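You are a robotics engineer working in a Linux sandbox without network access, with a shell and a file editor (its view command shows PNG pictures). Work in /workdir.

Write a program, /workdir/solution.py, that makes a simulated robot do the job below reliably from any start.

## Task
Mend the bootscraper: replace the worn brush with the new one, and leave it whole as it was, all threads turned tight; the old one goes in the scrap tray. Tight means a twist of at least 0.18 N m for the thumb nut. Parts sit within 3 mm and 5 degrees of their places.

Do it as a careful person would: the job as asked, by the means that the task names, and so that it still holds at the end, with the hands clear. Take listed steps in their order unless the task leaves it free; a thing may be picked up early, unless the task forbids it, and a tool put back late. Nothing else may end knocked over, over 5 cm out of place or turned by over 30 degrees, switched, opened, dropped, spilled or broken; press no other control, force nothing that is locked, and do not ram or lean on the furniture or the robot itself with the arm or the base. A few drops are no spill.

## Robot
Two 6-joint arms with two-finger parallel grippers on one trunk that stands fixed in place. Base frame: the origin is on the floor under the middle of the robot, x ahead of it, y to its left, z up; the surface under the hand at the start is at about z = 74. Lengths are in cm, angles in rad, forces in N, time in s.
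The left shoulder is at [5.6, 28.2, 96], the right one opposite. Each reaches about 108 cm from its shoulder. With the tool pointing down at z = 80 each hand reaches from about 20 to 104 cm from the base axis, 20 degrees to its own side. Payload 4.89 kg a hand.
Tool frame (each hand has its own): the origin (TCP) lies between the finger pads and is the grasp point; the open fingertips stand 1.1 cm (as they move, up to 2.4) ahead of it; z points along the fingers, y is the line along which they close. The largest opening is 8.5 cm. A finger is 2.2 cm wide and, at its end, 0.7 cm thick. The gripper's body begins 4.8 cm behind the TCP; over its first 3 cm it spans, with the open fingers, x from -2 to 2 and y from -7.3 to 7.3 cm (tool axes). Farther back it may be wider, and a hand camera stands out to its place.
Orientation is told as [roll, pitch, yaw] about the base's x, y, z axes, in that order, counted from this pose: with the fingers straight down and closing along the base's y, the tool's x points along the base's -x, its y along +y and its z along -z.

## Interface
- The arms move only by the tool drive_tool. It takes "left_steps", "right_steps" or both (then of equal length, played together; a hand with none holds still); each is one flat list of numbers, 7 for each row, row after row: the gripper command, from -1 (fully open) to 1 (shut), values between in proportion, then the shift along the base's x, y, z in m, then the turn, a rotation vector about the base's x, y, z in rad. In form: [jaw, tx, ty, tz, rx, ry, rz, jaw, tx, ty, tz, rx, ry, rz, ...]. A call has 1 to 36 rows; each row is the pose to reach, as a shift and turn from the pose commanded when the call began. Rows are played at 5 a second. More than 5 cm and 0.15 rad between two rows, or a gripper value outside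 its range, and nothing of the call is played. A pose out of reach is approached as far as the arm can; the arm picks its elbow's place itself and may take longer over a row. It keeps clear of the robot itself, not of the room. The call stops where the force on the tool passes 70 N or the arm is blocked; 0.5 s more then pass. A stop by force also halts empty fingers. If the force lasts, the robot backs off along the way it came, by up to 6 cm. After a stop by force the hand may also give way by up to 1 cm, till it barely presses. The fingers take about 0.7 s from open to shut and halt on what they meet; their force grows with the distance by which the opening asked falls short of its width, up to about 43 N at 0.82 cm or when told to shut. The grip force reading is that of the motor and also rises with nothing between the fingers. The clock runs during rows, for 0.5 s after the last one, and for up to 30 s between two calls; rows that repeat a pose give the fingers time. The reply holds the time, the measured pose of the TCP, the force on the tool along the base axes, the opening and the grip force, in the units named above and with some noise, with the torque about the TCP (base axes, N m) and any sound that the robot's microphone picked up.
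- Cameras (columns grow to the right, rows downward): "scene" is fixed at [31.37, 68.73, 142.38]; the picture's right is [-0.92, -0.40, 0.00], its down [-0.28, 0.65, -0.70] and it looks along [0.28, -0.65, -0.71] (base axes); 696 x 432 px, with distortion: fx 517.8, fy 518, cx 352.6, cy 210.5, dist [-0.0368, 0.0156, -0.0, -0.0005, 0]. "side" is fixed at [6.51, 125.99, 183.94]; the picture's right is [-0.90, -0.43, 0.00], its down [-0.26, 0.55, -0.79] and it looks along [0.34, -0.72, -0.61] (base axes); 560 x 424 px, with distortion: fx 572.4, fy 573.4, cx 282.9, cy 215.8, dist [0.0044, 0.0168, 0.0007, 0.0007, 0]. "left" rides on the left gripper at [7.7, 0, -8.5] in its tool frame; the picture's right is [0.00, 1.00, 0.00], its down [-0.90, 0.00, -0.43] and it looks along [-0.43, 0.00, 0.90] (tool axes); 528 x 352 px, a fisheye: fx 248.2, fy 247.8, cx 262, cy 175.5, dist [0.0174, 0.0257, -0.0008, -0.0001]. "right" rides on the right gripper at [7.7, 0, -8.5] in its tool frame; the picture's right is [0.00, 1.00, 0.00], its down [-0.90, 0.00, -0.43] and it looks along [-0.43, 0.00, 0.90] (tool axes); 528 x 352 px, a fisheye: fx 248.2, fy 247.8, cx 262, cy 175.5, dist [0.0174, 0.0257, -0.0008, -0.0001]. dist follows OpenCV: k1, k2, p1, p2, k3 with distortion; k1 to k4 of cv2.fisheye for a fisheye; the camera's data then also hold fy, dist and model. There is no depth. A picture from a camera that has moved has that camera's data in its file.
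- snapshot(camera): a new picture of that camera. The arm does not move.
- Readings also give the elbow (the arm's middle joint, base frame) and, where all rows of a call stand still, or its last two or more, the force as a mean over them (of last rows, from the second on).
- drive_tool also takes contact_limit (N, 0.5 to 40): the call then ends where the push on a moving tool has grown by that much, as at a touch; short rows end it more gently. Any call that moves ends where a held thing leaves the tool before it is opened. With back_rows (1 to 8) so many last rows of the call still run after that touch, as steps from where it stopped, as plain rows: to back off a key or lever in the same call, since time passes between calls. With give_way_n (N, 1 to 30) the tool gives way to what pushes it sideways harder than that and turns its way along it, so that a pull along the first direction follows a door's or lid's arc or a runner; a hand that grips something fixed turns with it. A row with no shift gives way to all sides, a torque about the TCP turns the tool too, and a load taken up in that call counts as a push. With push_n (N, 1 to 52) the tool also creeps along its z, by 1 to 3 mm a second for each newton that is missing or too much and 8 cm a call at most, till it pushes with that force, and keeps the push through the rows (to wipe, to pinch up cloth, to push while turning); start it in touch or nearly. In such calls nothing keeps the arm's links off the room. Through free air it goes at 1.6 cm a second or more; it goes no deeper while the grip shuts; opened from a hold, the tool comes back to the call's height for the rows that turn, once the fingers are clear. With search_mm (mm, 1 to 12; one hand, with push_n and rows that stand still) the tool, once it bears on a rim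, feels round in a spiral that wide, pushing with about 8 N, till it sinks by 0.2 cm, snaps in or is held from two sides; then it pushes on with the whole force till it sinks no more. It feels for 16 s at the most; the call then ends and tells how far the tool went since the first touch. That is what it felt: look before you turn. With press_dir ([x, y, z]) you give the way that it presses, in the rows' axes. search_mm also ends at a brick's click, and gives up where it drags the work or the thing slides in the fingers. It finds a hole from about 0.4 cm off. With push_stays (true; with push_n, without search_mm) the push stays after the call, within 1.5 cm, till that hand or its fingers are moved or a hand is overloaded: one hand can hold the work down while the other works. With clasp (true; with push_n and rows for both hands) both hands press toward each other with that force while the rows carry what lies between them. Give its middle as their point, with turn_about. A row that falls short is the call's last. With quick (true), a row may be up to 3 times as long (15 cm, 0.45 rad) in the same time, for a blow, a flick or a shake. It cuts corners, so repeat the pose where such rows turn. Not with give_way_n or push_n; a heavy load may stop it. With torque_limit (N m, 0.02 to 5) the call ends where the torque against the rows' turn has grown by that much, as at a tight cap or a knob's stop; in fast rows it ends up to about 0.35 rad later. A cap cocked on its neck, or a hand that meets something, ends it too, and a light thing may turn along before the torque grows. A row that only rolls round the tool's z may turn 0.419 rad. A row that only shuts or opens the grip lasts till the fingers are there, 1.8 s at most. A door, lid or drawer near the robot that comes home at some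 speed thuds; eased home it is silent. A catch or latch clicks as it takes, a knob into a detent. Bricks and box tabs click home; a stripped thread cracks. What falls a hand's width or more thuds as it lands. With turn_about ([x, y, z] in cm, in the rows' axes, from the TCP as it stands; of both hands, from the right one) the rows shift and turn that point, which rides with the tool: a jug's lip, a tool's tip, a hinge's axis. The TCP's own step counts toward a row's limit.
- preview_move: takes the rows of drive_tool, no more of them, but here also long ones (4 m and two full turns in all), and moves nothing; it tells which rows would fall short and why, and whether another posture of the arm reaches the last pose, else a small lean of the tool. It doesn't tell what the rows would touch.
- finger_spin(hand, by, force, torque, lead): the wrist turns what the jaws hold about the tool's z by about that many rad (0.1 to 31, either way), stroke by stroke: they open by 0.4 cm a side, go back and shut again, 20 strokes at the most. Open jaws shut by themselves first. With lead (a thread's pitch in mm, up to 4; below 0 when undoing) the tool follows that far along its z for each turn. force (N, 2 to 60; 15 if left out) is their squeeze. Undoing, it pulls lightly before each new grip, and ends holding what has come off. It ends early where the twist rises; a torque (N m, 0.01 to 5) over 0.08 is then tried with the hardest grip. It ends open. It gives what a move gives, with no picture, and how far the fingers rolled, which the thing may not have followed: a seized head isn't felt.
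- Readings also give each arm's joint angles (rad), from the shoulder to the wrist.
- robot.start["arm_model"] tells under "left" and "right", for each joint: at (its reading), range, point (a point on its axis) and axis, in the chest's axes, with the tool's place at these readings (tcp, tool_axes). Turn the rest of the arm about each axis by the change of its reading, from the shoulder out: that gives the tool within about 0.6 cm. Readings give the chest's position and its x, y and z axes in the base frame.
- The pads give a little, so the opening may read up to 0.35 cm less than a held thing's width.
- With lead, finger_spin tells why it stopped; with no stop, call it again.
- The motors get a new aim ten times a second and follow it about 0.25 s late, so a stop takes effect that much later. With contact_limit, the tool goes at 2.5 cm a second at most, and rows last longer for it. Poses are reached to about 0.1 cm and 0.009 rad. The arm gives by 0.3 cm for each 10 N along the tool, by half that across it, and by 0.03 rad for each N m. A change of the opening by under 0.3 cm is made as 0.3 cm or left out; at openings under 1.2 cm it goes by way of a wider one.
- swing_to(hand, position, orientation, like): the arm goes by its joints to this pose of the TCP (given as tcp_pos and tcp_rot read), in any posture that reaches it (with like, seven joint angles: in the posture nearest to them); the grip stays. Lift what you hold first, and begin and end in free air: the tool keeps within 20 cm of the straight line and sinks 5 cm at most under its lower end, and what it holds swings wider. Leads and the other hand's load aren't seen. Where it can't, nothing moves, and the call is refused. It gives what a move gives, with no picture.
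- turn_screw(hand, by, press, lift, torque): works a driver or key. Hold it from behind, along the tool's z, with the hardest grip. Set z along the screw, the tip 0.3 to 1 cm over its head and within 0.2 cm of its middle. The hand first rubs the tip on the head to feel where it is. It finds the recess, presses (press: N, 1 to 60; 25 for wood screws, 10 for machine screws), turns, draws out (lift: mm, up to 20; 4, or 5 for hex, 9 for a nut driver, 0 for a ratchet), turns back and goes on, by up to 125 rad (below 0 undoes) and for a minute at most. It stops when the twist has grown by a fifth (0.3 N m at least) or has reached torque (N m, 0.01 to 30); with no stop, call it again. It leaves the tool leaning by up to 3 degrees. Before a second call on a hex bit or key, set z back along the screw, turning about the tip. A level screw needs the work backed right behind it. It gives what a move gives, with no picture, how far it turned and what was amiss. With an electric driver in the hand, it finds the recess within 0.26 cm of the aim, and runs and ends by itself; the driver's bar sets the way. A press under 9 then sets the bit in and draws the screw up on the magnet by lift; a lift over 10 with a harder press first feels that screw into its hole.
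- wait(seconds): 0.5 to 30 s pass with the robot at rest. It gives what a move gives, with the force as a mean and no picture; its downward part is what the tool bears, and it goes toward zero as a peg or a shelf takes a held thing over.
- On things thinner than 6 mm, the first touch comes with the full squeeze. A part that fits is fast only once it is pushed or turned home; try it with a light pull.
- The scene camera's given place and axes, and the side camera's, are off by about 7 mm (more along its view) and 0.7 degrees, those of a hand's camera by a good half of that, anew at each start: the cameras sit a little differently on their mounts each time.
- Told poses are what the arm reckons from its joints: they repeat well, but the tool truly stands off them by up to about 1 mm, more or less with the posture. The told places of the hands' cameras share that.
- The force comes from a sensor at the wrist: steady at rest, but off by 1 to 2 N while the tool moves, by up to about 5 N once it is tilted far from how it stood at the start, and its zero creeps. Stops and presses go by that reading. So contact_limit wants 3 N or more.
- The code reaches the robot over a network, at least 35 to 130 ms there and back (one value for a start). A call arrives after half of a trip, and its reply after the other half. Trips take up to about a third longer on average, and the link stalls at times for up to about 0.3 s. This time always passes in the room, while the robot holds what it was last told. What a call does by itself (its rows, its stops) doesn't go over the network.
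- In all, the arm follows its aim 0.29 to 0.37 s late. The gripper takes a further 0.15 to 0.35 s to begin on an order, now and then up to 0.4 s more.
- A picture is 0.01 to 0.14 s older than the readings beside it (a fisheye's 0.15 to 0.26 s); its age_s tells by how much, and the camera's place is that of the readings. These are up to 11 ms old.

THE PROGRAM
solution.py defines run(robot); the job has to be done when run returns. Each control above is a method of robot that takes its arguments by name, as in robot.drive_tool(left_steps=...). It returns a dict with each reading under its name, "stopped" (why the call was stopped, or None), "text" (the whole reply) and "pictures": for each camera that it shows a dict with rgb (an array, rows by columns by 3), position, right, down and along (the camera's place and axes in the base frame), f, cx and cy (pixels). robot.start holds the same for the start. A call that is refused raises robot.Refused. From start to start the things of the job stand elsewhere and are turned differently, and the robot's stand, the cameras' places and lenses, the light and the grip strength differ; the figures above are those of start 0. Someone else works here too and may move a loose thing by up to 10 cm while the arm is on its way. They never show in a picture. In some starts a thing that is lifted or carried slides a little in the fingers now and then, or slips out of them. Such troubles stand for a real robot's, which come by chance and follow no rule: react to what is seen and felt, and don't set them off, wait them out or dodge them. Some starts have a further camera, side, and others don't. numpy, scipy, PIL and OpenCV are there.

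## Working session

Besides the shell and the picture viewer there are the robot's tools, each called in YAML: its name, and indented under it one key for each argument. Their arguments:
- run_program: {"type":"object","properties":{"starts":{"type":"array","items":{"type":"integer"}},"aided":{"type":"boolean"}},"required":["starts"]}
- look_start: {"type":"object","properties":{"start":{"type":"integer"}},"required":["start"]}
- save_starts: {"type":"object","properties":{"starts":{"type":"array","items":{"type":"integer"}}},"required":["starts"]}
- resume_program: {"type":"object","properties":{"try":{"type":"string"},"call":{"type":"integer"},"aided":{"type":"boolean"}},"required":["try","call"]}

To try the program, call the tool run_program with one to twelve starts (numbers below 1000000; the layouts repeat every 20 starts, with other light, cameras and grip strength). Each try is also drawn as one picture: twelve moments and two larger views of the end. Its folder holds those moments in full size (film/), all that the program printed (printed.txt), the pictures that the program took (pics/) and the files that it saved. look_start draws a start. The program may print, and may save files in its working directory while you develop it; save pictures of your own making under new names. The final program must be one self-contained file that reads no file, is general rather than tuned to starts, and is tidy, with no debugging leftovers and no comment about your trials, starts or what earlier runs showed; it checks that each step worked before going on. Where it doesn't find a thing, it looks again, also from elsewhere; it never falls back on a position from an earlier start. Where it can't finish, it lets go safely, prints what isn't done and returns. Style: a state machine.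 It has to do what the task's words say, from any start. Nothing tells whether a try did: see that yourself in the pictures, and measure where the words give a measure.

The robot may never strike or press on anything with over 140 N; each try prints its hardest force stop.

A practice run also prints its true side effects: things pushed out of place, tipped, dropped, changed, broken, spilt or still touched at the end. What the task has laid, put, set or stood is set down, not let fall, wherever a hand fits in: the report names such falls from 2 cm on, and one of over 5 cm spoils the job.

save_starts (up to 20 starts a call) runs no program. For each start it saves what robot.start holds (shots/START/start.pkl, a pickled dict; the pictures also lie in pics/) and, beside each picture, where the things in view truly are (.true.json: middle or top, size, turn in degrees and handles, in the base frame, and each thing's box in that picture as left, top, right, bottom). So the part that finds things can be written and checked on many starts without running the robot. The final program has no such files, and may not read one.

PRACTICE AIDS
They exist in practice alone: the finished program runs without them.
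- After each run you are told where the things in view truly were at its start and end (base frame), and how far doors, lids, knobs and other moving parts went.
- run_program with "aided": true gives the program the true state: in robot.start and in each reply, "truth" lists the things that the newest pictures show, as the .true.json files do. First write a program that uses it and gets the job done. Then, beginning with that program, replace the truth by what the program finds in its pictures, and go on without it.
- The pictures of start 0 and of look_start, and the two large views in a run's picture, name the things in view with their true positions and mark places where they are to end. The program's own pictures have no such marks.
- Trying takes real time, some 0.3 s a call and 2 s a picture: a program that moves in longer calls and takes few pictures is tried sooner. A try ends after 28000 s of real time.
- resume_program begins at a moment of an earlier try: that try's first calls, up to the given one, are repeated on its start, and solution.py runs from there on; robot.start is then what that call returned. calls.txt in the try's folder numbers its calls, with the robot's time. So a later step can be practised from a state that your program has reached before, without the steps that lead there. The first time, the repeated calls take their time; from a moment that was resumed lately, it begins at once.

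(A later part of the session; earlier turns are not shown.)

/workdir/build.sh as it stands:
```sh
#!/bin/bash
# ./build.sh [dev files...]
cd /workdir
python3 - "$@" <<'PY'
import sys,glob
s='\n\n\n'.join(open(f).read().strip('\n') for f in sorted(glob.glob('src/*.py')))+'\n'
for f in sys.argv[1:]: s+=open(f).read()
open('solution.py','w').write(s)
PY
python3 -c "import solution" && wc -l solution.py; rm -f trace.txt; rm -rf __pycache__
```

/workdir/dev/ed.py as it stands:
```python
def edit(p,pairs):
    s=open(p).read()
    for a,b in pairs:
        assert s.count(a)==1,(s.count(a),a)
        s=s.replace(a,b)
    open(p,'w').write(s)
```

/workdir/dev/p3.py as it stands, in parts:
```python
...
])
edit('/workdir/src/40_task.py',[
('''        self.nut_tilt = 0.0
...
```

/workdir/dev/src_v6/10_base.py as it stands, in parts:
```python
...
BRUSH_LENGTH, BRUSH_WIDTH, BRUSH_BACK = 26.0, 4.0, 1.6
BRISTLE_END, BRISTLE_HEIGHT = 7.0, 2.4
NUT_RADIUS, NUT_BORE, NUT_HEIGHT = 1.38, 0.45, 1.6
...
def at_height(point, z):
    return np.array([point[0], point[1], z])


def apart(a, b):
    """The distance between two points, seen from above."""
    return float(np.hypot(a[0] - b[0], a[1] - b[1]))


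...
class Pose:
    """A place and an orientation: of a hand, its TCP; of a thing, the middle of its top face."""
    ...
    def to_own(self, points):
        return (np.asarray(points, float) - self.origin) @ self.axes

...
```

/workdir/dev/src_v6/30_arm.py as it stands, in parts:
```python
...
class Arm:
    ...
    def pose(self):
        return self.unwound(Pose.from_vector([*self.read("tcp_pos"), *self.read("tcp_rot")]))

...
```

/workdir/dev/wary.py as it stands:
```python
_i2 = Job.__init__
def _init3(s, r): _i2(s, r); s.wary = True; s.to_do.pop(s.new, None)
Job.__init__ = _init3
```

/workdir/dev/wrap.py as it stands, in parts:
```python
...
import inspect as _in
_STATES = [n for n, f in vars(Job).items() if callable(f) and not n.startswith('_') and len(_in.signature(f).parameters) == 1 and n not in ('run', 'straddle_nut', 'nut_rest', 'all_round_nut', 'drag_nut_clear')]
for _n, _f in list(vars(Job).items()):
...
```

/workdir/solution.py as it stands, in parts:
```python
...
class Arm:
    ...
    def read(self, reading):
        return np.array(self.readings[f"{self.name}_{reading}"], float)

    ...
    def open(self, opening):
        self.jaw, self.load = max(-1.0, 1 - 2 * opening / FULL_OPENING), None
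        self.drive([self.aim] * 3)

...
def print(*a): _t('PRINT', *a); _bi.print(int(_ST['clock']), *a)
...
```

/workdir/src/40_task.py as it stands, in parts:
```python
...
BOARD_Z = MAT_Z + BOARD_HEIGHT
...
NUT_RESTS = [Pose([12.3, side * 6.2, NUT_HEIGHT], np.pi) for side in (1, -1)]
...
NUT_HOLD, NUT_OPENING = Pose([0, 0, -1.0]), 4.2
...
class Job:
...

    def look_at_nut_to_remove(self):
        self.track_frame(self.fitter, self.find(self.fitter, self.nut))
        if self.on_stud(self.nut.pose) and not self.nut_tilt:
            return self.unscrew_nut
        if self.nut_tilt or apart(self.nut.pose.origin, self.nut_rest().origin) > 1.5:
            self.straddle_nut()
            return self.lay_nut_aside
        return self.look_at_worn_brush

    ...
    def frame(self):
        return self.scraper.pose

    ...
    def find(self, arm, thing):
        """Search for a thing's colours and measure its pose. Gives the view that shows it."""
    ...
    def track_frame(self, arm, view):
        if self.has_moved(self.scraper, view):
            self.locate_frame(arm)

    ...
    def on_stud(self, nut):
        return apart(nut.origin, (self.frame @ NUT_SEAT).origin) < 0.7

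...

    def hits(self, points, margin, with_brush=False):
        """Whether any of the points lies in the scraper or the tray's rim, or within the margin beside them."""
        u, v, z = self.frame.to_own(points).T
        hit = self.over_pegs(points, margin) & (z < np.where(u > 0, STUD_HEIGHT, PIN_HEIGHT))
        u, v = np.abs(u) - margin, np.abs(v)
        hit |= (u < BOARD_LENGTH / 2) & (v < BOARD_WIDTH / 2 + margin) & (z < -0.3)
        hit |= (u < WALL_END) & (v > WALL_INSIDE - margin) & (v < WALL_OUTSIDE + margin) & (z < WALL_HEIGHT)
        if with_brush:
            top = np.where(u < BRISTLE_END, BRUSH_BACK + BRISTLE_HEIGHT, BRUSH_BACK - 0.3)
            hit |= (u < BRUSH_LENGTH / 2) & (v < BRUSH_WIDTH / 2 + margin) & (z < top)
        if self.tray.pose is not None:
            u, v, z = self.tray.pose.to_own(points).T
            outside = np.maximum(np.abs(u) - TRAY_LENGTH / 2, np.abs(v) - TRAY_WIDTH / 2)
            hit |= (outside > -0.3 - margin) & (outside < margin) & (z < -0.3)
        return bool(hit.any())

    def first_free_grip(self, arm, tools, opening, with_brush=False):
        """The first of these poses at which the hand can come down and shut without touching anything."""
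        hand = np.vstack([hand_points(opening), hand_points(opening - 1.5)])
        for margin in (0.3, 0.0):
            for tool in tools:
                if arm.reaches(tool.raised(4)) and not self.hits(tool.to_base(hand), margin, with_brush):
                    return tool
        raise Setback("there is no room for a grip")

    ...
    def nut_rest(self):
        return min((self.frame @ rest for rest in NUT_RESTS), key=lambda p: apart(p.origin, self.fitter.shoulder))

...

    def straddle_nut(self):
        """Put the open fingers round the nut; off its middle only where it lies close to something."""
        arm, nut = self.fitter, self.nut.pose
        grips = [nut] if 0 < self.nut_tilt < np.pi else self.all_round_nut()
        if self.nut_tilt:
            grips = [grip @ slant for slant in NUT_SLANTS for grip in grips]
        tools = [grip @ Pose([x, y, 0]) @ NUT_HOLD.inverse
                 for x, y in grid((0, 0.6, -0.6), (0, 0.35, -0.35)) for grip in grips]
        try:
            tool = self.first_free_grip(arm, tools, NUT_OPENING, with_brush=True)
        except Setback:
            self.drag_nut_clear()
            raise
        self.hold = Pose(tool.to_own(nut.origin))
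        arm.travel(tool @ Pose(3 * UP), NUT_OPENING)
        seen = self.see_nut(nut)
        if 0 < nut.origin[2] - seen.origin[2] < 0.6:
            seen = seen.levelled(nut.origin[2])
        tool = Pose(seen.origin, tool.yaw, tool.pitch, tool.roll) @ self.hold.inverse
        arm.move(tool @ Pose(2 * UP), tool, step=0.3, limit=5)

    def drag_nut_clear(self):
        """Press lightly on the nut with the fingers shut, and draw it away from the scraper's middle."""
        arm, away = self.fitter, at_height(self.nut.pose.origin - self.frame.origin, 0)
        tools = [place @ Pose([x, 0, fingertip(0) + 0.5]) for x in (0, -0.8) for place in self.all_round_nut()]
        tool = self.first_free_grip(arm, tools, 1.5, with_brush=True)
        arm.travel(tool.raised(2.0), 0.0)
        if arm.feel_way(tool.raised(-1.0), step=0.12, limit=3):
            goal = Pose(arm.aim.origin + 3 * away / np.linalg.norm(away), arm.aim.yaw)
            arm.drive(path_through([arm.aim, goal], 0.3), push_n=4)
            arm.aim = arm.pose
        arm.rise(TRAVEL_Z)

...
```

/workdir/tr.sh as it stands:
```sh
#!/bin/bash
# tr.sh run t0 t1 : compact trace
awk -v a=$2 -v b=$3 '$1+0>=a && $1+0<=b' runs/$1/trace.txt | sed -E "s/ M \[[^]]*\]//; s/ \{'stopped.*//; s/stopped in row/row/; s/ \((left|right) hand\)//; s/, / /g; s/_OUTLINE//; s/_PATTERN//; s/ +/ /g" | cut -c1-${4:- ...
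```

```bash
cd /workdir; ./tr.sh 052_start181 926 970 190; echo; ./tr.sh 052_start182 395 482 170 | grep -v "drive r 1[0-9] \[\|look "
```

```text
 926.4 #459 drive r 2 [55.63 -23.15 82.85] [0.003 0.005 1.307] F [-0.7 0.0 0.2] w 3.24 0.0 
 928.5 #460 drive r 3 [55.63 -23.12 82.85] [0.003 0.005 1.307] F [0.0 0.0 -0.3] w 0.0 34.3 
 928.5 PRINT INJECTED start_nut [11.62 -0.87 5.27 | 0.2 0.3 179.91]
 928.5 PRINT start_nut: the right hand lost what it held
 930.2 #461 drive r 3 [55.63 -23.12 82.85] [0.003 0.005 1.307] F [-0.1 0.2 -0.4] w 1.47 0.1 
 930.2 >> look_at_nut_to_fit
 930.2 > find right nut
 931.7 #462 drive r 4 [55.64 -23.14 89.52] [0.003 0.005 1.307] F [-0.1 0.2 -0.4] w 1.47 0.1 
 933.8 #463 drive r 4 [54.57 -27.05 98.98] [0.003 0.005 1.307] F [-0.3 0.7 -0.3] w 8.52 0.1 
 934.9 TRUTH thumb nut [55.0 -23.0 79.2] 141.0 19
 934.9 look 120 right [54.56 -27.04 98.98 | 0.2 0.3 74.89]
 934.9 search NUT 0.99 [55.01 -22.56 78.20 | 0.0 0.0 74.98]
 934.9 best NUT 0.80 n7 [54.94 -22.94 79.80 | -0.0 0.0 74.11] moved [0.25 -0.01 0.00 | -0.0 0.0 -0.87]
 938.2 #466 drive r 11 [58.02 -25.69 89.5] [-0.002 0.0 2.469] F [-0.1 0.2 0.5] w 8.52 0.0 
 939.3 look 121 right [58.01 -25.69 89.51 | -0.1 0.0 141.46]
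 943.1 #469 drive r 15 [52.34 -26.32 89.51] [0.003 -0.002 0.897] F [-0.2 0.5 0.1] w 8.52 0.0 
 944.2 look 122 right [52.35 -26.33 89.50 | 0.2 -0.1 51.39]
 948.0 #472 drive r 15 [51.78 -20.65 89.51] [-0.002 0.004 -0.67] F [-0.1 -0.3 -0.2] w 8.52 0.1 
 949.0 look 123 right [51.78 -20.66 89.52 | -0.1 0.2 -38.39]
 952.8 #475 drive r 15 [57.32 -20.08 89.5] [0.0 -0.003 -2.243] F [-0.7 0.2 -0.1] w 8.52 0.1 
 953.9 look 124 right [57.32 -20.08 89.50 | 0.0 -0.1 -128.51]
 953.9 fit BOARD 0.95 [59.49 -12.30 76.60 | -0.0 0.0 -105.21] moved [0.13 0.06 -0.00 | -0.0 0.0 -0.19] 
 953.9 > straddle_nut
 959.5 #478 drive r 21 [56.14 -21.56 89.53] [0.002 0.004 0.246] F [-0.1 0.0 0.2] w 4.2 0.0 
 964.4 #479 drive r 21 [54.96 -22.98 89.51] [0.002 0.001 2.614] F [-0.1 0.3 -0.1] w 4.2 0.2 
 967.6 #480 drive r 7 co6 [54.93 -23.03 83.85] [0.002 0.002 2.613] F [-0.1 -0.1 0.5] w 4.2 0.1 
 968.6 look 125 right [54.93 -23.03 83.85 | 0.1 0.1 149.71]
 968.6 search NUT 0.95 [54.92 -23.20 79.80 | 0.0 0.0 74.98]
 968.6 best NUT 0.52 n9 [55.44 -23.31 80.58 | -0.1 -0.3 74.98] moved [-0.16 -0.58 0.78 | -0.1 -0.3 -0.00]
 968.6 PRINT look_at_nut_to_fit: the nut isn't where it should be
 968.6 >> look_at_nut_to_fit
 968.6 > find right nut

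 395.6 #123 drive r 2 [51.99 -22.67 82.92] [-0.004 0.005 1.52] F [0.4 0.5 -0.1] w 3.2 0.0 
 397.3 #124 drive r 3 [52.0 -22.68 82.92] [0.004 0.0 1.52] F [0.1 0.9 -0.3] w 0.0 27.0 
 397.3 PRINT INJECTED lay_nut_aside [14.02 -6.30 5.32 | 0.2 0.0 -179.91]
 397.3 PRINT lay_nut_aside: the right hand lost what it held
 399.1 #125 drive r 3 [51.99 -22.67 82.92] [-0.004 0.005 1.52] F [-0.4 0.9 -0.3] w 1.47 0.0 
 399.1 >> look_at_nut_to_remove
 399.1 > find right nut
 400.6 #126 drive r 4 [51.97 -22.66 89.52] [-0.004 0.005 1.52] F [-0.1 0.9 0.2] w 1.47 0.1 
 402.0 #127 drive r 4 [51.79 -26.74 99.05] [0.0 0.003 1.52] F [0.4 0.8 0.1] w 8.51 0.1 
 403.1 TRUTH new brush [54.2 -31.2 76.6] -175.0 0
 403.1 TRUTH thumb nut [50.3 -28.0 76.0] 101.0 90
 403.1 search NUT 0.15 [49.00 -24.08 78.20 | 0.0 0.0 87.00]
 404.2 #130 drive r 2 [51.79 -26.73 99.03] [0.0 0.003 1.52] F [0.4 1.0 -0.1] w 8.51 0.0 
 405.3 search NUT 0.89 [50.20 -28.48 78.20 | 0.0 0.0 87.00]
 406.6 #133 drive r 3 [49.97 -32.43 99.02] [0.0 0.002 1.52] F [0.3 1.5 -0.3] w 8.51 0.0 
 407.7 search NUT 0.84 [50.00 -28.88 78.20 | 0.0 0.0 87.00]
 407.7 best NUT 0.63 n7 [49.94 -27.91 76.20 | 0.0 -0.0 74.73] moved [0.21 0.09 -0.00 | 0.0 -0.0 -12.27]
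 410.6 #136 drive r 9 [52.89 -30.89 89.49] [0.0 0.002 2.367] F [-0.1 1.1 1.2] w 8.51 0.1 
 426.1 fit BOARD 1.00 [59.06 -9.02 76.60 | 0.0 0.0 -93.00] moved [0.01 0.04 0.00 | 0.0 -0.0 -0.00] 
 426.1 > straddle_nut
 431.9 #148 drive r 22 [48.6 -28.38 89.5] [0.005 -0.002 0.175] F [0.1 0.5 0.5] w 4.23 0.1 
 436.2 #149 drive r 11 co6 [48.63 -28.37 81.05] [0.002 -0.316 0.171] F [1.0 0.8 1.8] w 4.23 0.2 row 10: TOUCH
 436.2 PRINT look_at_nut_to_remove: the right hand met something
 436.2 >> look_at_nut_to_remove
 436.2 > find right nut
 438.1 #150 drive r 6 [48.63 -28.38 89.52] [0.002 -0.002 0.171] F [0.5 0.7 -0.3] w 4.23 0.1 
 439.5 #151 drive r 4 [46.12 -28.82 98.99] [0.002 -0.007 0.18] F [0.3 1.2 0.5] w 8.51 0.1 
 440.6 search NUT 0.66 [49.28 -28.12 78.20 | 0.0 0.0 87.00]
 441.7 #154 drive r 2 [46.12 -28.81 98.97] [0.001 -0.005 0.18] F [0.2 1.3 0.3] w 8.51 0.1 
 442.8 search NUT 0.75 [36.28 -46.12 78.20 | 0.0 0.0 87.00]
 447.2 search NUT 0.27 [28.28 -54.12 78.20 | 0.0 0.0 87.00]
 449.6 #160 drive r 8 [50.77 -32.02 105.97] [-0.004 0.002 1.742] F [-0.1 0.7 0.3] w 8.51 0.1 
 450.6 search NUT 0.83 [50.08 -28.72 78.20 | 0.0 0.0 87.00]
 452.0 #163 drive r 3 [49.87 -32.79 99.02] [0.0 0.0 1.52] F [-0.6 0.6 0.9] w 8.51 0.0 
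 453.0 search NUT 0.84 [49.88 -28.72 78.20 | 0.0 0.0 87.00]
 453.0 best NUT 0.65 n7 [49.94 -27.98 76.20 | 0.0 -0.0 86.79] moved [-0.05 -0.04 0.00 | 0.0 -0.0 -0.21]
 455.9 #166 drive r 9 [52.73 -30.72 89.52] [0.005 -0.002 2.373] F [0.6 0.7 0.7] w 8.51 0.2 
 471.4 fit BOARD 1.00 [59.04 -8.98 76.60 | 0.0 0.0 -92.90] moved [-0.03 0.02 0.00 | 0.0 -0.0 0.10] 
 471.4 > straddle_nut
 477.1 #178 drive r 22 [48.67 -28.4 89.48] [0.004 -0.002 0.173] F [-0.3 0.8 0.8] w 4.23 0.1 
 481.5 #179 drive r 11 co6 [48.61 -28.38 81.03] [-0.005 -0.317 0.173] F [0.6 0.8 1.1] w 4.23 0.4 row 10: TOUCH
 481.5 PRINT look_at_nut_to_remove: the right hand met something
 481.5 >> look_at_nut_to_remove
 481.5 > find right nut
```

```bash
cd /workdir && cat > /tmp/e3.py <<'EOF'
import sys; sys.path.insert(0,'dev')
from ed import edit
edit('src/40_task.py',[
('''    def look_at_nut_to_remove(self):
        self.track_frame(self.fitter, self.find(self.fitter, self.nut))
        if self.on_stud(self.nut.pose) and not self.nut_tilt:
            return self.unscrew_nut
        if self.nut_tilt or apart(self.nut.pose.origin, self.nut_rest().origin) > 1.5:
''','''    def look_at_nut_to_remove(self):
        """A nut that has fallen off the board waits there till the new brush is out of its way."""
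        self.track_frame(self.fitter, self.find(self.fitter, self.nut))
        nut = self.nut.pose
        if self.on_stud(nut) and not self.nut_tilt:
            return self.unscrew_nut
        if nut.origin[2] > BOARD_Z and (self.nut_tilt or apart(nut.origin, self.nut_rest().origin) > 1.5):
'''),
('''    def hits(self, points, margin, with_brush=False):
        """Whether any of the points lies in the scraper or the tray's rim, or within the margin beside them."""
''','''    def hits(self, points, margin, for_nut=False):
        """Whether any of the points lies in the scraper or the tray's rim, or within the margin beside them.

        A hand that comes for the nut has the fitted brush in its way, any other the nut.
        """
'''),
('''        if with_brush:
            top = np.where(u < BRISTLE_END, BRUSH_BACK + BRISTLE_HEIGHT, BRUSH_BACK - 0.3)
            hit |= (u < BRUSH_LENGTH / 2) & (v < BRUSH_WIDTH / 2 + margin) & (z < top)
''','''        if for_nut:
            top = np.where(u < BRISTLE_END, BRUSH_BACK + BRISTLE_HEIGHT, BRUSH_BACK - 0.3)
            hit |= (u < BRUSH_LENGTH / 2) & (v < BRUSH_WIDTH / 2 + margin) & (z < top)
        else:
            u, v, z = self.nut.pose.to_own(points).T
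            hit |= (np.hypot(u, v) < NUT_RADIUS + margin) & (z < 0.5)
'''),
('opening, with_brush=False):','opening, for_nut=False):'),
('margin, with_brush):','margin, for_nut):'),
('''    def straddle_nut(self):
        """Put the open fingers round the nut; off its middle only where it lies close to something."""
''','''    def straddle_nut(self):
        """Put the open fingers round the nut. Where that fails, a loose nut is moved for the next attempt."""
        loose = self.nut_tilt or not self.on_stud(self.nut.pose)
        try:
            self.reach_round_nut()
        except Setback:
            if loose:
                self.drag_nut_clear()
            raise

    def reach_round_nut(self):
        """The fingers come down off the nut's middle only where it lies close to something."""
'''),
('''        try:
            tool = self.first_free_grip(arm, tools, NUT_OPENING, with_brush=True)
        except Setback:
            self.drag_nut_clear()
            raise
''','''        tool = self.first_free_grip(arm, tools, NUT_OPENING, for_nut=True)
'''),
('''        """Press lightly on the nut with the fingers shut, and draw it away from the scraper's middle."""
        arm, away = self.fitter, at_height(self.nut.pose.origin - self.frame.origin, 0)
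''','''        """Press lightly on the nut with the fingers shut, and draw it toward a rest, or else away from the board."""
        arm, nut = self.fitter, self.nut.pose.origin
        ways = [(self.frame @ rest).origin - nut for rest in NUT_RESTS]
        way = at_height(min(ways, key=np.linalg.norm) if nut[2] > BOARD_Z else nut - self.frame.origin, 0)
'''),
('1.5, with_brush=True)','1.5, for_nut=True)'),
('''            goal = Pose(arm.aim.origin + 3 * away / np.linalg.norm(away), arm.aim.yaw)
''','''            goal = Pose(arm.aim.origin + way * 3 / max(np.linalg.norm(way), 3), arm.aim.yaw)
'''),
])
EOF
python3 /tmp/e3.py; grep -n "with_brush\|hits(" src/40_task.py; sed -i "s/'all_round_nut', /'all_round_nut', 'reach_round_nut', /" dev/wrap.py
python3 dev/mkresume.py 052_start181 930.2 look_at_nut_to_fit start_nut && ./build.sh dev/wrap.py dev/resume.py dev/wary.py
```

```text
408:    def hits(self, points, margin, for_nut=False):
435:                if arm.reaches(tool.raised(4)) and not self.hits(tool.to_base(hand), margin, for_nut):
513:            return all(map(arm.reaches, tools)) and not self.hits(np.vstack(points), margin)
653:            over = [start.levelled(TRAVEL_Z), end.levelled(TRAVEL_Z)] if self.hits(np.vstack(hand), 0.3, True) else []
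1573 solution.py
```

resume_program:
  try: "052_start181"
  call: 461
  aided: true

```text
start 181: the program ran to its end; ended at 1377 s after 248 calls; force stops 0; side effects: none; picture: runs/053_start181/film.png
truly, at the start (base frame, cm): scraper frame middle [59.5, -12.2, 79.8], turned -105.0 degrees; new brush middle [60.3, -45.3, 76.6], turned 69.0 degrees; thumb nut middle [56.5, -23.3, 79.0], turned -105.0 degrees; worn brush middle [59.5, -12.2, 78.6], turned -105.0 degrees; scrap tray top [61.0, 13.5, 75.0], turned 0.0 degrees; scrap tray middle [61.0, 13.5, 75.9], turned 0.0 degrees; scraper leaflet middle [89.0, -5.1, 87.3], turned -93.0 degrees; scraper kit board middle [61.1, -12.5, 74.3], turned -90.0 degrees
truly, at the end (base frame, cm): scraper frame middle [59.5, -12.2, 79.8], turned -105.0 degrees; new brush middle [59.5, -12.3, 78.6], turned 75.0 degrees; thumb nut middle [50.3, -22.5, 77.4], turned 89.0 degrees; worn brush middle [61.0, 13.5, 77.0], turned 0.0 degrees; scrap tray top [61.0, 13.5, 75.0], turned 0.0 degrees; scrap tray middle [61.0, 13.5, 75.9], turned 0.0 degrees; scraper kit board middle [61.1, -12.5, 74.3], turned -90.0 degrees; scraper leaflet middle [89.0, -5.1, 87.3], turned -93.0 degrees
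995 look_at_nut_to_fit: the nut isn't where it should be
1035 stand_nut_up: the right hand lost what it held
1085 look_at_nut_to_fit: there is no room for a grip
1136 look_at_nut_to_fit: there is no room for a grip
1377 Not done: the nut isn't tightened on the new brush
```

```bash
cd /workdir && python3 dev/mkresume.py 052_start182 399.1 look_at_nut_to_remove start_nut && ./build.sh dev/wrap.py dev/resume.py dev/wary.py
```

```text
1573 solution.py
```

resume_program:
  try: "052_start182"
  call: 125
  aided: true

```text
start 182: the program ran to its end; ended at 816 s after 252 calls; force stops 0; side effects: none; picture: runs/054_start182/film.png
truly, at the start (base frame, cm): scraper frame middle [59.0, -9.0, 79.8], turned -93.0 degrees; new brush middle [54.2, -31.1, 76.6], turned -176.0 degrees; thumb nut middle [58.4, -20.5, 79.0], turned -93.0 degrees; worn brush middle [59.0, -9.0, 78.6], turned -93.0 degrees; scrap tray top [59.9, 20.9, 75.0], turned 0.0 degrees; scrap tray middle [59.9, 20.9, 75.9], turned 0.0 degrees; scraper kit board middle [59.8, -5.1, 74.3], turned -90.0 degrees; scraper leaflet middle [90.1, -3.9, 87.3], turned -90.0 degrees
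truly, at the end (base frame, cm): scraper frame middle [58.8, -9.0, 79.8], turned -94.0 degrees; new brush middle [58.9, -9.1, 78.6], turned -94.0 degrees; thumb nut middle [51.8, -21.0, 77.4], turned 42.0 degrees; worn brush middle [60.1, 20.9, 77.0], turned 180.0 degrees; scrap tray top [59.9, 21.0, 75.0], turned 0.0 degrees; scrap tray middle [59.9, 21.0, 75.9], turned 0.0 degrees; scraper kit board middle [59.8, -5.1, 74.3], turned -90.0 degrees; scraper leaflet middle [90.1, -3.9, 87.3], turned -90.0 degrees
815 Not done: the nut isn't tightened on the new brush
```

```bash
cd /workdir; for r in 053_start181 054_start182; do ./tr.sh $r 0 1400 150 | grep "drag\|TRUTH thumb\|TRUTH scraper frame\|pu4\|co3\|PRINT\|>>"; echo; done
```

```text
 931.2 TRUTH scraper frame [59.5 -12.2 79.8] -105.0 0
 931.2 TRUTH thumb nut [55.0 -23.0 79.2] 141.0 19
 931.2 >> look_at_nut_to_fit
 977.9 > drag_nut_clear
 989.2 #34 drive r 14 co3 [54.99 -22.99 83.07] [-0.002 0.003 1.311] F [0.3 0.3 0.0] w 0.0 33.6 
 991.2 #35 drive r 13 co3 [54.95 -22.98 82.57] [-0.002 0.003 1.311] F [0.1 0.4 0.4] w 0.0 34.0 row 7: TOUCH
 993.9 #36 drive r 10 pu4 [51.96 -22.65 81.46] [0.004 -0.004 1.311] F [0.2 0.5 -0.2] w 0.0 34.0 
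 995.4 PRINT look_at_nut_to_fit: the nut isn't where it should be
 997.1 >> look_at_nut_to_fit
1000.3 TRUTH thumb nut [53.6 -22.6 77.9] 135.0 56
1031.1 >> lay_nut_aside
1033.0 >> stand_nut_up
1035.1 PRINT stand_nut_up: the right hand lost what it held
1036.8 >> look_at_nut_to_fit
1041.5 TRUTH thumb nut [54.3 -19.5 78.0] -124.0 90
1065.7 > drag_nut_clear
1081.4 #82 drive r 14 co3 [53.88 -20.08 81.59] [0.004 0.0 1.308] F [0.1 0.1 0.6] w 0.0 34.1 row 14: TOUCH
1084.1 #83 drive r 10 pu4 [51.56 -22.0 81.29] [-0.005 0.003 1.307] F [0.1 0.4 0.3] w 0.0 33.6 
1085.6 PRINT look_at_nut_to_fit: there is no room for a grip
1087.3 >> look_at_nut_to_fit
1092.4 TRUTH thumb nut [53.7 -20.5 77.9] -134.0 90
1116.8 > drag_nut_clear
1132.2 #107 drive r 14 co3 [53.58 -20.31 81.59] [0.0 -0.002 1.307] F [-0.1 0.3 1.0] w 0.0 33.5 row 14: TOUCH
1135.0 #108 drive r 10 pu4 [51.02 -21.97 81.59] [0.0 -0.003 1.307] F [-0.1 0.1 2.7] w 0.0 33.4 
1136.5 PRINT look_at_nut_to_fit: there is no room for a grip
1138.2 >> look_at_nut_to_fit
1143.9 TRUTH thumb nut [52.9 -21.4 78.0] -135.0 90
1179.8 >> lay_nut_aside
1182.3 >> stand_nut_up
1202.4 >> look_at_nut_to_remove
1213.6 TRUTH thumb nut [49.2 -23.8 77.4] 88.0 0
1248.7 >> lay_nut_aside
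1254.2 TRUTH thumb nut [49.1 -23.8 81.1] 88.0 0
1257.5 TRUTH thumb nut [50.3 -22.4 81.0] 88.0 0
1268.0 >> look_at_nut_to_remove
1272.2 TRUTH thumb nut [50.3 -22.5 77.4] 89.0 0
1290.8 >> look_at_worn_brush
1309.1 >> look_at_new_brush
1329.3 >> look_at_nut_to_fit
1377.5 PRINT Not done: the nut isn't tightened on the new brush

 400.2 TRUTH scraper frame [59.0 -9.0 79.8] -93.0 0
 400.2 TRUTH thumb nut [50.3 -28.0 76.0] 101.0 90
 400.2 >> look_at_nut_to_remove
 431.4 >> look_at_worn_brush
 453.8 >> scrap_worn_brush
 477.8 TRUTH scraper frame [58.9 -9.0 79.8] -93.0 0
 485.2 TRUTH scraper frame [58.8 -9.0 79.8] -94.0 0
 529.6 >> look_at_worn_brush
 542.5 >> look_at_new_brush
 563.5 >> fit_new_brush
 580.5 TRUTH thumb nut [50.3 -28.3 75.9] 100.0 90
 618.9 >> look_at_new_brush
 634.5 >> look_at_nut_to_fit
 675.5 >> lay_nut_aside
 677.3 >> stand_nut_up
 699.6 >> look_at_nut_to_remove
 710.6 TRUTH thumb nut [51.8 -21.0 77.4] 42.0 0
 729.2 >> look_at_worn_brush
 747.1 >> look_at_new_brush
 767.2 >> look_at_nut_to_fit
 815.8 PRINT Not done: the nut isn't tightened on the new brush
```

```bash
cd /workdir && ./tr.sh 054_start182 453 490 150 | grep -v "look \|best\|search"; ./build.sh; cp -r src dev/src_v7
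awk 'length>120' solution.py | wc -l; grep -n -i "truth\|pickle\|open(['\"]\|debug\|trial\|inject\|start [0-9]" solution.py; grep -n "print(" solution.py
python3 - <<'EOF'
import ast,re
s=open('/workdir/solution.py').read(); t=ast.parse(s)
names=set()
for n in ast.walk(t):
    if isinstance(n,(ast.FunctionDef,ast.ClassDef)): names.add(n.name)
    if isinstance(n,ast.Name) and isinstance(n.ctx,ast.Store): names.add(n.id)
    if isinstance(n,ast.alias): names.add(n.asname or n.name)
print('used once:',[n for n in names if len(re.findall(r'\b'+re.escape(n)+r'\b',s))<2])
EOF
grep -n -A48 "def all_round_nut" solution.py
```

```text
 453.8 fit BOARD 1.00 [59.26 -9.25 76.60 | 0.0 0.0 -93.32] moved [0.23 0.25 -0.00 | -0.0 0.0 -0.32] 
 453.8 >> scrap_worn_brush
 453.8 > pick_brush left worn brush
 453.8 > straddle_brush left worn brush
 457.4 #40 drive l 14 [58.87 -17.36 89.45] [0.004 0.002 -0.002] F [0.2 -0.2 0.7] w 5.63 0.0 
 460.8 #41 drive l 14 [58.86 -18.01 89.49] [0.002 -0.004 1.516] F [0.1 -0.6 0.2] w 5.63 0.1 
 464.3 #42 drive l 8 co6 [58.88 -17.99 83.05] [0.002 -0.003 1.515] F [0.2 -0.4 0.4] w 5.63 0.1 
 469.5 #45 drive l 13 co5 [58.1 -17.51 78.88] [0.002 -0.003 1.515] F [0.1 -0.4 1.0] w 5.63 0.0 
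 471.4 #46 drive l 3 [58.37 -17.51 78.96] [-0.009 0.003 1.515] F [7.2 -0.6 0.1] w 4.0 34.2 
 472.5 #47 drive l 2 co8 [58.37 -17.51 78.96] [-0.009 0.003 1.515] F [6.7 -0.4 1.0] w 4.0 34.3 
 473.5 TRUTH worn brush [58.9 -9.0 78.6] -93.0 0
 473.5 TRUTH lower bracket [61.5 -25.3 35.9] -90.0 0
 473.5 hold [8.73 0.41 -0.60 | -0.0 -1.4 -0.03]
 476.7 #50 drive l 5 co8 [58.29 -17.51 80.01] [-0.007 0.0 1.513] F [8.4 -0.9 -3.9] w 4.0 34.1 
 477.8 TRUTH scraper frame [58.9 -9.0 79.8] -93.0 0
 477.8 TRUTH new brush [54.1 -31.2 76.6] -175.0 0
 477.8 TRUTH worn brush [58.9 -9.0 79.7] -93.0 0
 477.8 hold [8.72 0.41 -0.74 | 0.0 -0.6 -0.04]
 484.1 #53 drive l 5 co8 [58.11 -17.51 81.31] [-0.005 0.0 1.513] F [6.4 -0.7 -4.0] w 4.0 34.4 
 485.2 TRUTH scraper frame [58.8 -9.0 79.8] -94.0 0
 485.2 TRUTH worn brush [58.7 -9.0 81.0] -93.0 0
 485.2 hold [8.71 0.40 -0.60 | -0.0 -1.0 -0.01]
 487.0 #56 drive l 5 co8 [57.9 -17.63 82.83] [0.004 0.0 1.51] F [-0.2 -0.1 -1.8] w 4.0 34.2 
 488.1 TRUTH worn brush [58.5 -9.1 82.5] -93.0 1
 488.1 hold [8.70 0.41 -0.55 | 0.0 -1.2 -0.01]
 488.1 > carry_brush left worn brush [60.24 21.21 76.60 | 0.0 0.0 -0.43]
1480 solution.py
0
874:                print(f"{state.__name__}: {setback}")
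879:        print("Not done: " + "; ".join(self.to_do.values()) if self.to_do else
887:                print(f"{action.__name__}: {setback}")
used once: ['__matmul__']
1398:    def all_round_nut(self):
1399-        """The nut's place at each yaw that the hand may come with, the handiest first."""
1400-        turns = sorted(np.arange(-12, 12) * np.pi / 12, key=abs)
1401-        return [Pose(self.nut.pose.origin, self.inward_yaw(self.fitter) + angle) for angle in turns]
1402-
1403-    def straddle_nut(self):
1404-        """Put the open fingers round the nut. Where that fails, a loose nut is moved for the next attempt."""
1405-        loose = self.nut_tilt or not self.on_stud(self.nut.pose)
1406-        try:
1407-            self.reach_round_nut()
1408-        except Setback:
1409-            if loose:
1410-                self.drag_nut_clear()
1411-            raise
1412-
1413-    def reach_round_nut(self):
1414-        """The fingers come down off the nut's middle only where it lies close to something."""
1415-        arm, nut = self.fitter, self.nut.pose
1416-        grips = [nut] if 0 < self.nut_tilt < np.pi else self.all_round_nut()
1417-        if self.nut_tilt:
1418-            grips = [grip @ slant for slant in NUT_SLANTS for grip in grips]
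1419-        tools = [grip @ Pose([x, y, 0]) @ NUT_HOLD.inverse
1420-                 for x, y in grid((0, 0.6, -0.6), (0, 0.35, -0.35)) for grip in grips]
1421-        tool = self.first_free_grip(arm, tools, NUT_OPENING, for_nut=True)
1422-        self.hold = Pose(tool.to_own(nut.origin))
1423-        arm.travel(tool @ Pose(3 * UP), NUT_OPENING)
1424-        seen = self.see_nut(nut)
1425-        if 0 < nut.origin[2] - seen.origin[2] < 0.6:
1426-            seen = seen.levelled(nut.origin[2])
1427-        tool = Pose(seen.origin, tool.yaw, tool.pitch, tool.roll) @ self.hold.inverse
1428-        arm.move(tool @ Pose(2 * UP), tool, step=0.3, limit=5)
1429-
1430-    def drag_nut_clear(self):
1431-        """Press lightly on the nut with the fingers shut, and draw it toward a rest, or else away from the board."""
1432-        arm, nut = self.fitter, self.nut.pose.origin
1433-        ways = [(self.frame @ rest).origin - nut for rest in NUT_RESTS]
1434-        way = at_height(min(ways, key=np.linalg.norm) if nut[2] > BOARD_Z else nut - self.frame.origin, 0)
1435-        tools = [place @ Pose([x, 0, fingertip(0) + 0.5]) for x in (0, -0.8) for place in self.all_round_nut()]
1436-        tool = self.first_free_grip(arm, tools, 1.5, for_nut=True)
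1437-        arm.travel(tool.raised(2.0), 0.0)
1438-        if arm.feel_way(tool.raised(-1.0), step=0.12, limit=3):
1439-            goal = Pose(arm.aim.origin + way * 3 / max(np.linalg.norm(way), 3), arm.aim.yaw)
1440-            arm.drive(path_through([arm.aim, goal], 0.3), push_n=4)
1441-            arm.aim = arm.pose
1442-        arm.rise(TRAVEL_Z)
1443-
1444-    def carry_nut(self, goal):
1445-        """Lift the held nut and bring it over the goal, measuring how it lies in the fingers."""
1446-        arm, goal = self.fitter, goal.levelled(CARRY_Z)
```

```bash
cd /workdir && grep -o "'left': {'mount': \[[^]]*\]" dev/resume.py; md5sum solution.py; tail -3 solution.py
```

```text
'left': {'mount': [0.0, 0.0, 0.0, 0.0, 0.0, 0.0]
69ce263cb81ba30482feaf235ab2b762  solution.py

def run(robot):
    Job(robot).run()
```

run_program:
  starts: [200,201,202,203,204,205,206,207,208,209,210,211]

```text
start 200: the program ran to its end; ended at 760 s after 254 calls; force stops 0; side effects: none; picture: runs/055_start200/film.png
truly, at the start (base frame, cm): scraper frame middle [60.2, 5.3, 79.8], turned -98.0 degrees; new brush middle [58.1, -24.5, 76.6], turned -123.0 degrees; thumb nut middle [58.6, -6.1, 79.0], turned -98.0 degrees; worn brush middle [60.2, 5.3, 78.6], turned -98.0 degrees; scrap tray top [64.2, 34.0, 75.0], turned -2.0 degrees; scrap tray middle [64.2, 34.0, 75.9], turned -2.0 degrees; scraper kit board middle [63.4, 8.0, 74.3], turned -92.0 degrees
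truly, at the end (base frame, cm): scraper frame middle [60.2, 5.3, 79.8], turned -98.0 degrees; new brush middle [60.3, 5.3, 78.6], turned -98.0 degrees; thumb nut middle [58.6, -6.1, 79.0], turned -22.0 degrees; worn brush middle [64.0, 34.1, 77.0], turned -2.0 degrees; scrap tray top [64.2, 34.0, 75.0], turned -2.0 degrees; scrap tray middle [64.2, 34.0, 75.9], turned -2.0 degrees; scraper kit board middle [63.4, 8.0, 74.3], turned -92.0 degrees
Done. The nut bears a twist of 0.25 N m without turning.

start 201: the program ran to its end; ended at 731 s after 239 calls; force stops 0; side effects: none; picture: runs/055_start201/film.png
truly, at the start (base frame, cm): scraper frame middle [59.5, -12.2, 79.8], turned -105.0 degrees; new brush middle [60.3, -45.3, 76.6], turned 69.0 degrees; thumb nut middle [56.5, -23.3, 79.0], turned -105.0 degrees; worn brush middle [59.5, -12.2, 78.6], turned -105.0 degrees; scrap tray top [61.0, 13.5, 75.0], turned 0.0 degrees; scrap tray middle [61.0, 13.5, 75.9], turned 0.0 degrees; scraper kit board middle [61.1, -12.5, 74.3], turned -90.0 degrees; scraper leaflet middle [89.0, -5.1, 87.3], turned -93.0 degrees
truly, at the end (base frame, cm): scraper frame middle [59.5, -12.2, 79.8], turned -105.0 degrees; new brush middle [59.5, -12.2, 78.6], turned 75.0 degrees; thumb nut middle [56.5, -23.3, 79.0], turned -122.0 degrees; worn brush middle [61.0, 13.6, 77.0], turned 0.0 degrees; scrap tray top [61.0, 13.5, 75.0], turned 0.0 degrees; scrap tray middle [61.0, 13.5, 75.9], turned 0.0 degrees; scraper kit board middle [61.1, -12.5, 74.3], turned -90.0 degrees; scraper leaflet middle [89.0, -5.1, 87.3], turned -93.0 degrees
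Done. The nut bears a twist of 0.25 N m without turning.

start 202: the program ran to its end; ended at 729 s after 233 calls; force stops 0; side effects: none; picture: runs/055_start202/film.png
truly, at the start (base frame, cm): scraper frame middle [59.0, -9.0, 79.8], turned -93.0 degrees; new brush middle [54.2, -31.1, 76.6], turned -176.0 degrees; thumb nut middle [58.4, -20.5, 79.0], turned -93.0 degrees; worn brush middle [59.0, -9.0, 78.6], turned -93.0 degrees; scrap tray top [59.9, 20.9, 75.0], turned 0.0 degrees; scrap tray middle [59.9, 20.9, 75.9], turned 0.0 degrees; scraper kit board middle [59.8, -5.1, 74.3], turned -90.0 degrees
truly, at the end (base frame, cm): scraper frame middle [59.0, -9.0, 79.8], turned -93.0 degrees; new brush middle [59.0, -9.1, 78.6], turned -93.0 degrees; thumb nut middle [58.4, -20.5, 79.0], turned -106.0 degrees; worn brush middle [59.9, 20.8, 77.0], turned 0.0 degrees; scrap tray top [59.9, 20.9, 75.0], turned 0.0 degrees; scrap tray middle [59.9, 20.9, 75.9], turned 0.0 degrees; scraper kit board middle [59.8, -5.1, 74.3], turned -90.0 degrees
Done. The nut bears a twist of 0.25 N m without turning.

start 203: the program ran to its end; ended at 790 s after 265 calls; force stops 0; side effects: none; picture: runs/055_start203/film.png
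truly, at the start (base frame, cm): scraper frame middle [58.7, -5.2, 79.8], turned -83.0 degrees; new brush middle [55.9, -30.1, 76.6], turned -174.0 degrees; thumb nut middle [60.2, -16.6, 79.0], turned -83.0 degrees; worn brush middle [58.7, -5.2, 78.6], turned -83.0 degrees; scrap tray top [56.1, 24.0, 75.0], turned 2.0 degrees; scrap tray middle [56.1, 24.0, 75.9], turned 2.0 degrees; scraper kit board middle [56.9, -2.0, 74.3], turned -88.0 degrees; scraper leaflet middle [88.3, -11.7, 87.3], turned -95.0 degrees
truly, at the end (base frame, cm): scraper frame middle [58.7, -5.3, 79.8], turned -83.0 degrees; new brush middle [58.7, -5.3, 78.6], turned -83.0 degrees; thumb nut middle [60.1, -16.7, 79.0], turned 14.0 degrees; worn brush middle [56.0, 24.0, 77.0], turned 2.0 degrees; scrap tray top [56.1, 24.0, 75.0], turned 2.0 degrees; scrap tray middle [56.1, 24.0, 75.9], turned 2.0 degrees; scraper kit board middle [56.9, -2.0, 74.3], turned -88.0 degrees; scraper leaflet middle [88.3, -11.7, 87.3], turned -95.0 degrees
Done. The nut bears a twist of 0.25 N m without turning.

start 204: the program ran to its end; ended at 778 s after 247 calls; force stops 0; side effects: none; picture: runs/055_start204/film.png
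truly, at the start (base frame, cm): scraper frame middle [63.1, 0.4, 79.8], turned -81.0 degrees; new brush middle [59.6, -21.3, 76.6], turned 0.0 degrees; thumb nut middle [65.0, -11.0, 79.0], turned -81.0 degrees; worn brush middle [63.1, 0.4, 78.6], turned -81.0 degrees; scrap tray top [64.5, 27.8, 75.0], turned -1.0 degrees; scrap tray middle [64.5, 27.8, 75.9], turned -1.0 degrees
truly, at the end (base frame, cm): scraper frame middle [63.1, 0.4, 79.8], turned -81.0 degrees; new brush middle [63.1, 0.4, 78.6], turned 99.0 degrees; thumb nut middle [65.0, -11.0, 79.0], turned -111.0 degrees; worn brush middle [64.4, 27.7, 77.0], turned -1.0 degrees; scrap tray top [64.5, 27.8, 75.0], turned -1.0 degrees; scrap tray middle [64.5, 27.8, 75.9], turned -1.0 degrees
Done. The nut bears a twist of 0.25 N m without turning.

start 205: the program ran to its end; ended at 734 s after 245 calls; force stops 0; side effects: none; picture: runs/055_start205/film.png
truly, at the start (base frame, cm): scraper frame middle [82.6, -6.3, 79.8], turned -85.0 degrees; new brush middle [74.5, -31.1, 76.6], turned -6.0 degrees; thumb nut middle [83.6, -17.8, 79.0], turned -85.0 degrees; worn brush middle [82.6, -6.3, 78.6], turned -85.0 degrees; scrap tray top [79.6, 17.4, 75.0], turned 0.0 degrees; scrap tray middle [79.6, 17.4, 75.9], turned 0.0 degrees
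truly, at the end (base frame, cm): scraper frame middle [82.6, -6.3, 79.8], turned -85.0 degrees; new brush middle [82.6, -6.4, 78.6], turned 95.0 degrees; thumb nut middle [83.7, -17.8, 79.0], turned -33.0 degrees; worn brush middle [79.5, 17.3, 77.0], turned -1.0 degrees; scrap tray top [79.6, 17.4, 75.0], turned 0.0 degrees; scrap tray middle [79.6, 17.4, 75.9], turned 0.0 degrees
Done. The nut bears a twist of 0.25 N m without turning.

start 206: the program ran to its end; ended at 1092 s after 363 calls; force stops 0; side effects: none; picture: runs/055_start206/film.png
truly, at the start (base frame, cm): scraper frame middle [58.4, -6.8, 79.8], turned -81.0 degrees; new brush middle [57.1, -26.9, 76.6], turned -2.0 degrees; thumb nut middle [60.3, -18.2, 79.0], turned -81.0 degrees; worn brush middle [58.4, -6.8, 78.6], turned -81.0 degrees; scrap tray top [58.6, 24.1, 75.0], turned -2.0 degrees; scrap tray middle [58.6, 24.1, 75.9], turned -2.0 degrees; scraper kit board middle [57.8, -1.9, 74.3], turned -92.0 degrees; scraper leaflet middle [89.2, 7.0, 87.3], turned -100.0 degrees
truly, at the end (base frame, cm): scraper frame middle [58.4, -6.8, 79.8], turned -81.0 degrees; new brush middle [58.5, -6.9, 78.6], turned 99.0 degrees; thumb nut middle [60.3, -18.2, 79.0], turned 161.0 degrees; worn brush middle [58.6, 24.1, 77.0], turned -2.0 degrees; scrap tray top [58.6, 24.1, 75.0], turned -2.0 degrees; scrap tray middle [58.6, 24.1, 75.9], turned -2.0 degrees; scraper kit board middle [57.9, -1.9, 74.3], turned -92.0 degrees; scraper leaflet middle [89.2, 7.0, 87.3], turned -100.0 degrees
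lay_nut_aside: the right hand lost what it held
scrap_worn_brush: the left hand lost what it held
Done. The nut bears a twist of 0.25 N m without turning.

start 207: the program ran to its end; ended at 757 s after 245 calls; force stops 0; side effects: none; picture: runs/055_start207/film.png
truly, at the start (base frame, cm): scraper frame middle [58.1, -6.2, 79.8], turned -92.0 degrees; new brush middle [54.1, -31.3, 76.6], turned -172.0 degrees; thumb nut middle [57.7, -17.7, 79.0], turned -92.0 degrees; worn brush middle [58.1, -6.2, 78.6], turned -92.0 degrees; scrap tray top [61.1, 25.9, 75.0], turned 0.0 degrees; scrap tray middle [61.1, 25.9, 75.9], turned 0.0 degrees; scraper kit board middle [60.9, -0.1, 74.3], turned -90.0 degrees
truly, at the end (base frame, cm): scraper frame middle [58.1, -6.2, 79.8], turned -93.0 degrees; new brush middle [58.1, -6.2, 78.6], turned -92.0 degrees; thumb nut middle [57.6, -17.7, 79.0], turned -30.0 degrees; worn brush middle [61.0, 25.9, 77.0], turned 0.0 degrees; scrap tray top [61.2, 25.9, 75.0], turned 0.0 degrees; scrap tray middle [61.2, 25.9, 75.9], turned 0.0 degrees; scraper kit board middle [60.9, -0.1, 74.3], turned -90.0 degrees
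Done. The nut bears a twist of 0.25 N m without turning.

start 208: the program ran to its end; ended at 700 s after 246 calls; force stops 0; side effects: none; picture: runs/055_start208/film.png
truly, at the start (base frame, cm): scraper frame middle [50.8, -15.0, 79.8], turned -90.0 degrees; new brush middle [48.9, -39.7, 76.6], turned 29.0 degrees; thumb nut middle [50.8, -26.5, 79.0], turned -90.0 degrees; worn brush middle [50.8, -15.0, 78.6], turned -90.0 degrees; scrap tray top [53.5, 13.1, 75.0], turned 2.0 degrees; scrap tray middle [53.5, 13.1, 75.9], turned 2.0 degrees; scraper kit board middle [54.6, -12.9, 74.3], turned -88.0 degrees; scraper leaflet middle [85.9, -10.1, 87.3], turned -88.0 degrees
truly, at the end (base frame, cm): scraper frame middle [50.8, -14.9, 79.8], turned -90.0 degrees; new brush middle [50.8, -15.0, 78.6], turned 90.0 degrees; thumb nut middle [50.7, -26.4, 79.0], turned -104.0 degrees; worn brush middle [53.5, 13.0, 77.0], turned 2.0 degrees; scrap tray top [53.5, 13.1, 75.0], turned 2.0 degrees; scrap tray middle [53.5, 13.1, 75.9], turned 2.0 degrees; scraper kit board middle [54.6, -12.9, 74.3], turned -88.0 degrees; scraper leaflet middle [85.9, -10.1, 87.3], turned -88.0 degrees
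Done. The nut bears a twist of 0.25 N m without turning.

start 209: the program ran to its end; ended at 714 s after 237 calls; force stops 0; side effects: none; picture: runs/055_start209/film.png
truly, at the start (base frame, cm): scraper frame middle [73.2, -3.1, 79.8], turned -92.0 degrees; new brush middle [72.4, -36.6, 76.6], turned 38.0 degrees; thumb nut middle [72.8, -14.6, 79.0], turned -92.0 degrees; worn brush middle [73.2, -3.1, 78.6], turned -92.0 degrees; scrap tray top [70.7, 19.0, 75.0], turned -3.0 degrees; scrap tray middle [70.7, 19.0, 75.9], turned -3.0 degrees; scraper kit board middle [69.5, -7.0, 74.3], turned -93.0 degrees
truly, at the end (base frame, cm): scraper frame middle [73.2, -3.1, 79.8], turned -92.0 degrees; new brush middle [73.2, -3.1, 78.6], turned 88.0 degrees; thumb nut middle [72.8, -14.6, 79.0], turned -103.0 degrees; worn brush middle [70.7, 18.9, 77.0], turned -3.0 degrees; scrap tray top [70.7, 19.0, 75.0], turned -3.0 degrees; scrap tray middle [70.7, 19.0, 75.9], turned -3.0 degrees; scraper kit board middle [69.5, -7.0, 74.3], turned -93.0 degrees
Done. The nut bears a twist of 0.25 N m without turning.

start 210: the program ran to its end; ended at 699 s after 234 calls; force stops 0; side effects: none; picture: runs/055_start210/film.png
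truly, at the start (base frame, cm): scraper frame middle [63.8, -7.0, 79.8], turned -85.0 degrees; new brush middle [65.4, -36.4, 76.6], turned -174.0 degrees; thumb nut middle [64.9, -18.5, 79.0], turned -85.0 degrees; worn brush middle [63.8, -7.0, 78.6], turned -85.0 degrees; scrap tray top [66.6, 23.9, 75.0], turned 2.0 degrees; scrap tray middle [66.6, 23.9, 75.9], turned 2.0 degrees; scraper kit board middle [67.7, -2.1, 74.3], turned -88.0 degrees
truly, at the end (base frame, cm): scraper frame middle [63.9, -7.1, 79.8], turned -84.0 degrees; new brush middle [63.9, -7.1, 78.6], turned -84.0 degrees; thumb nut middle [65.0, -18.5, 79.0], turned -102.0 degrees; worn brush middle [66.5, 23.8, 77.0], turned 2.0 degrees; scrap tray top [66.7, 23.9, 75.0], turned 2.0 degrees; scrap tray middle [66.7, 23.9, 75.9], turned 2.0 degrees; scraper kit board middle [67.8, -2.1, 74.3], turned -88.0 degrees
Done. The nut bears a twist of 0.25 N m without turning.

start 211: the program ran to its end; ended at 751 s after 255 calls; force stops 0; side effects: none; picture: runs/055_start211/film.png
truly, at the start (base frame, cm): scraper frame middle [66.0, -9.5, 79.8], turned -85.0 degrees; new brush middle [67.1, -38.3, 76.6], turned -145.0 degrees; thumb nut middle [67.0, -21.0, 79.0], turned -85.0 degrees; worn brush middle [66.0, -9.5, 78.6], turned -85.0 degrees; scrap tray top [68.9, 21.8, 75.0], turned 0.0 degrees; scrap tray middle [68.9, 21.8, 75.9], turned 0.0 degrees; scraper kit board middle [69.0, -4.2, 74.3], turned -90.0 degrees
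truly, at the end (base frame, cm): scraper frame middle [66.0, -9.6, 79.8], turned -85.0 degrees; new brush middle [66.0, -9.6, 78.6], turned -85.0 degrees; thumb nut middle [66.9, -21.0, 79.0], turned -40.0 degrees; worn brush middle [68.8, 21.7, 77.0], turned 0.0 degrees; scrap tray top [68.9, 21.8, 75.0], turned 0.0 degrees; scrap tray middle [68.9, 21.8, 75.9], turned 0.0 degrees; scraper kit board middle [69.0, -4.2, 74.3], turned -90.0 degrees
Done. The nut bears a twist of 0.25 N m without turning.
```

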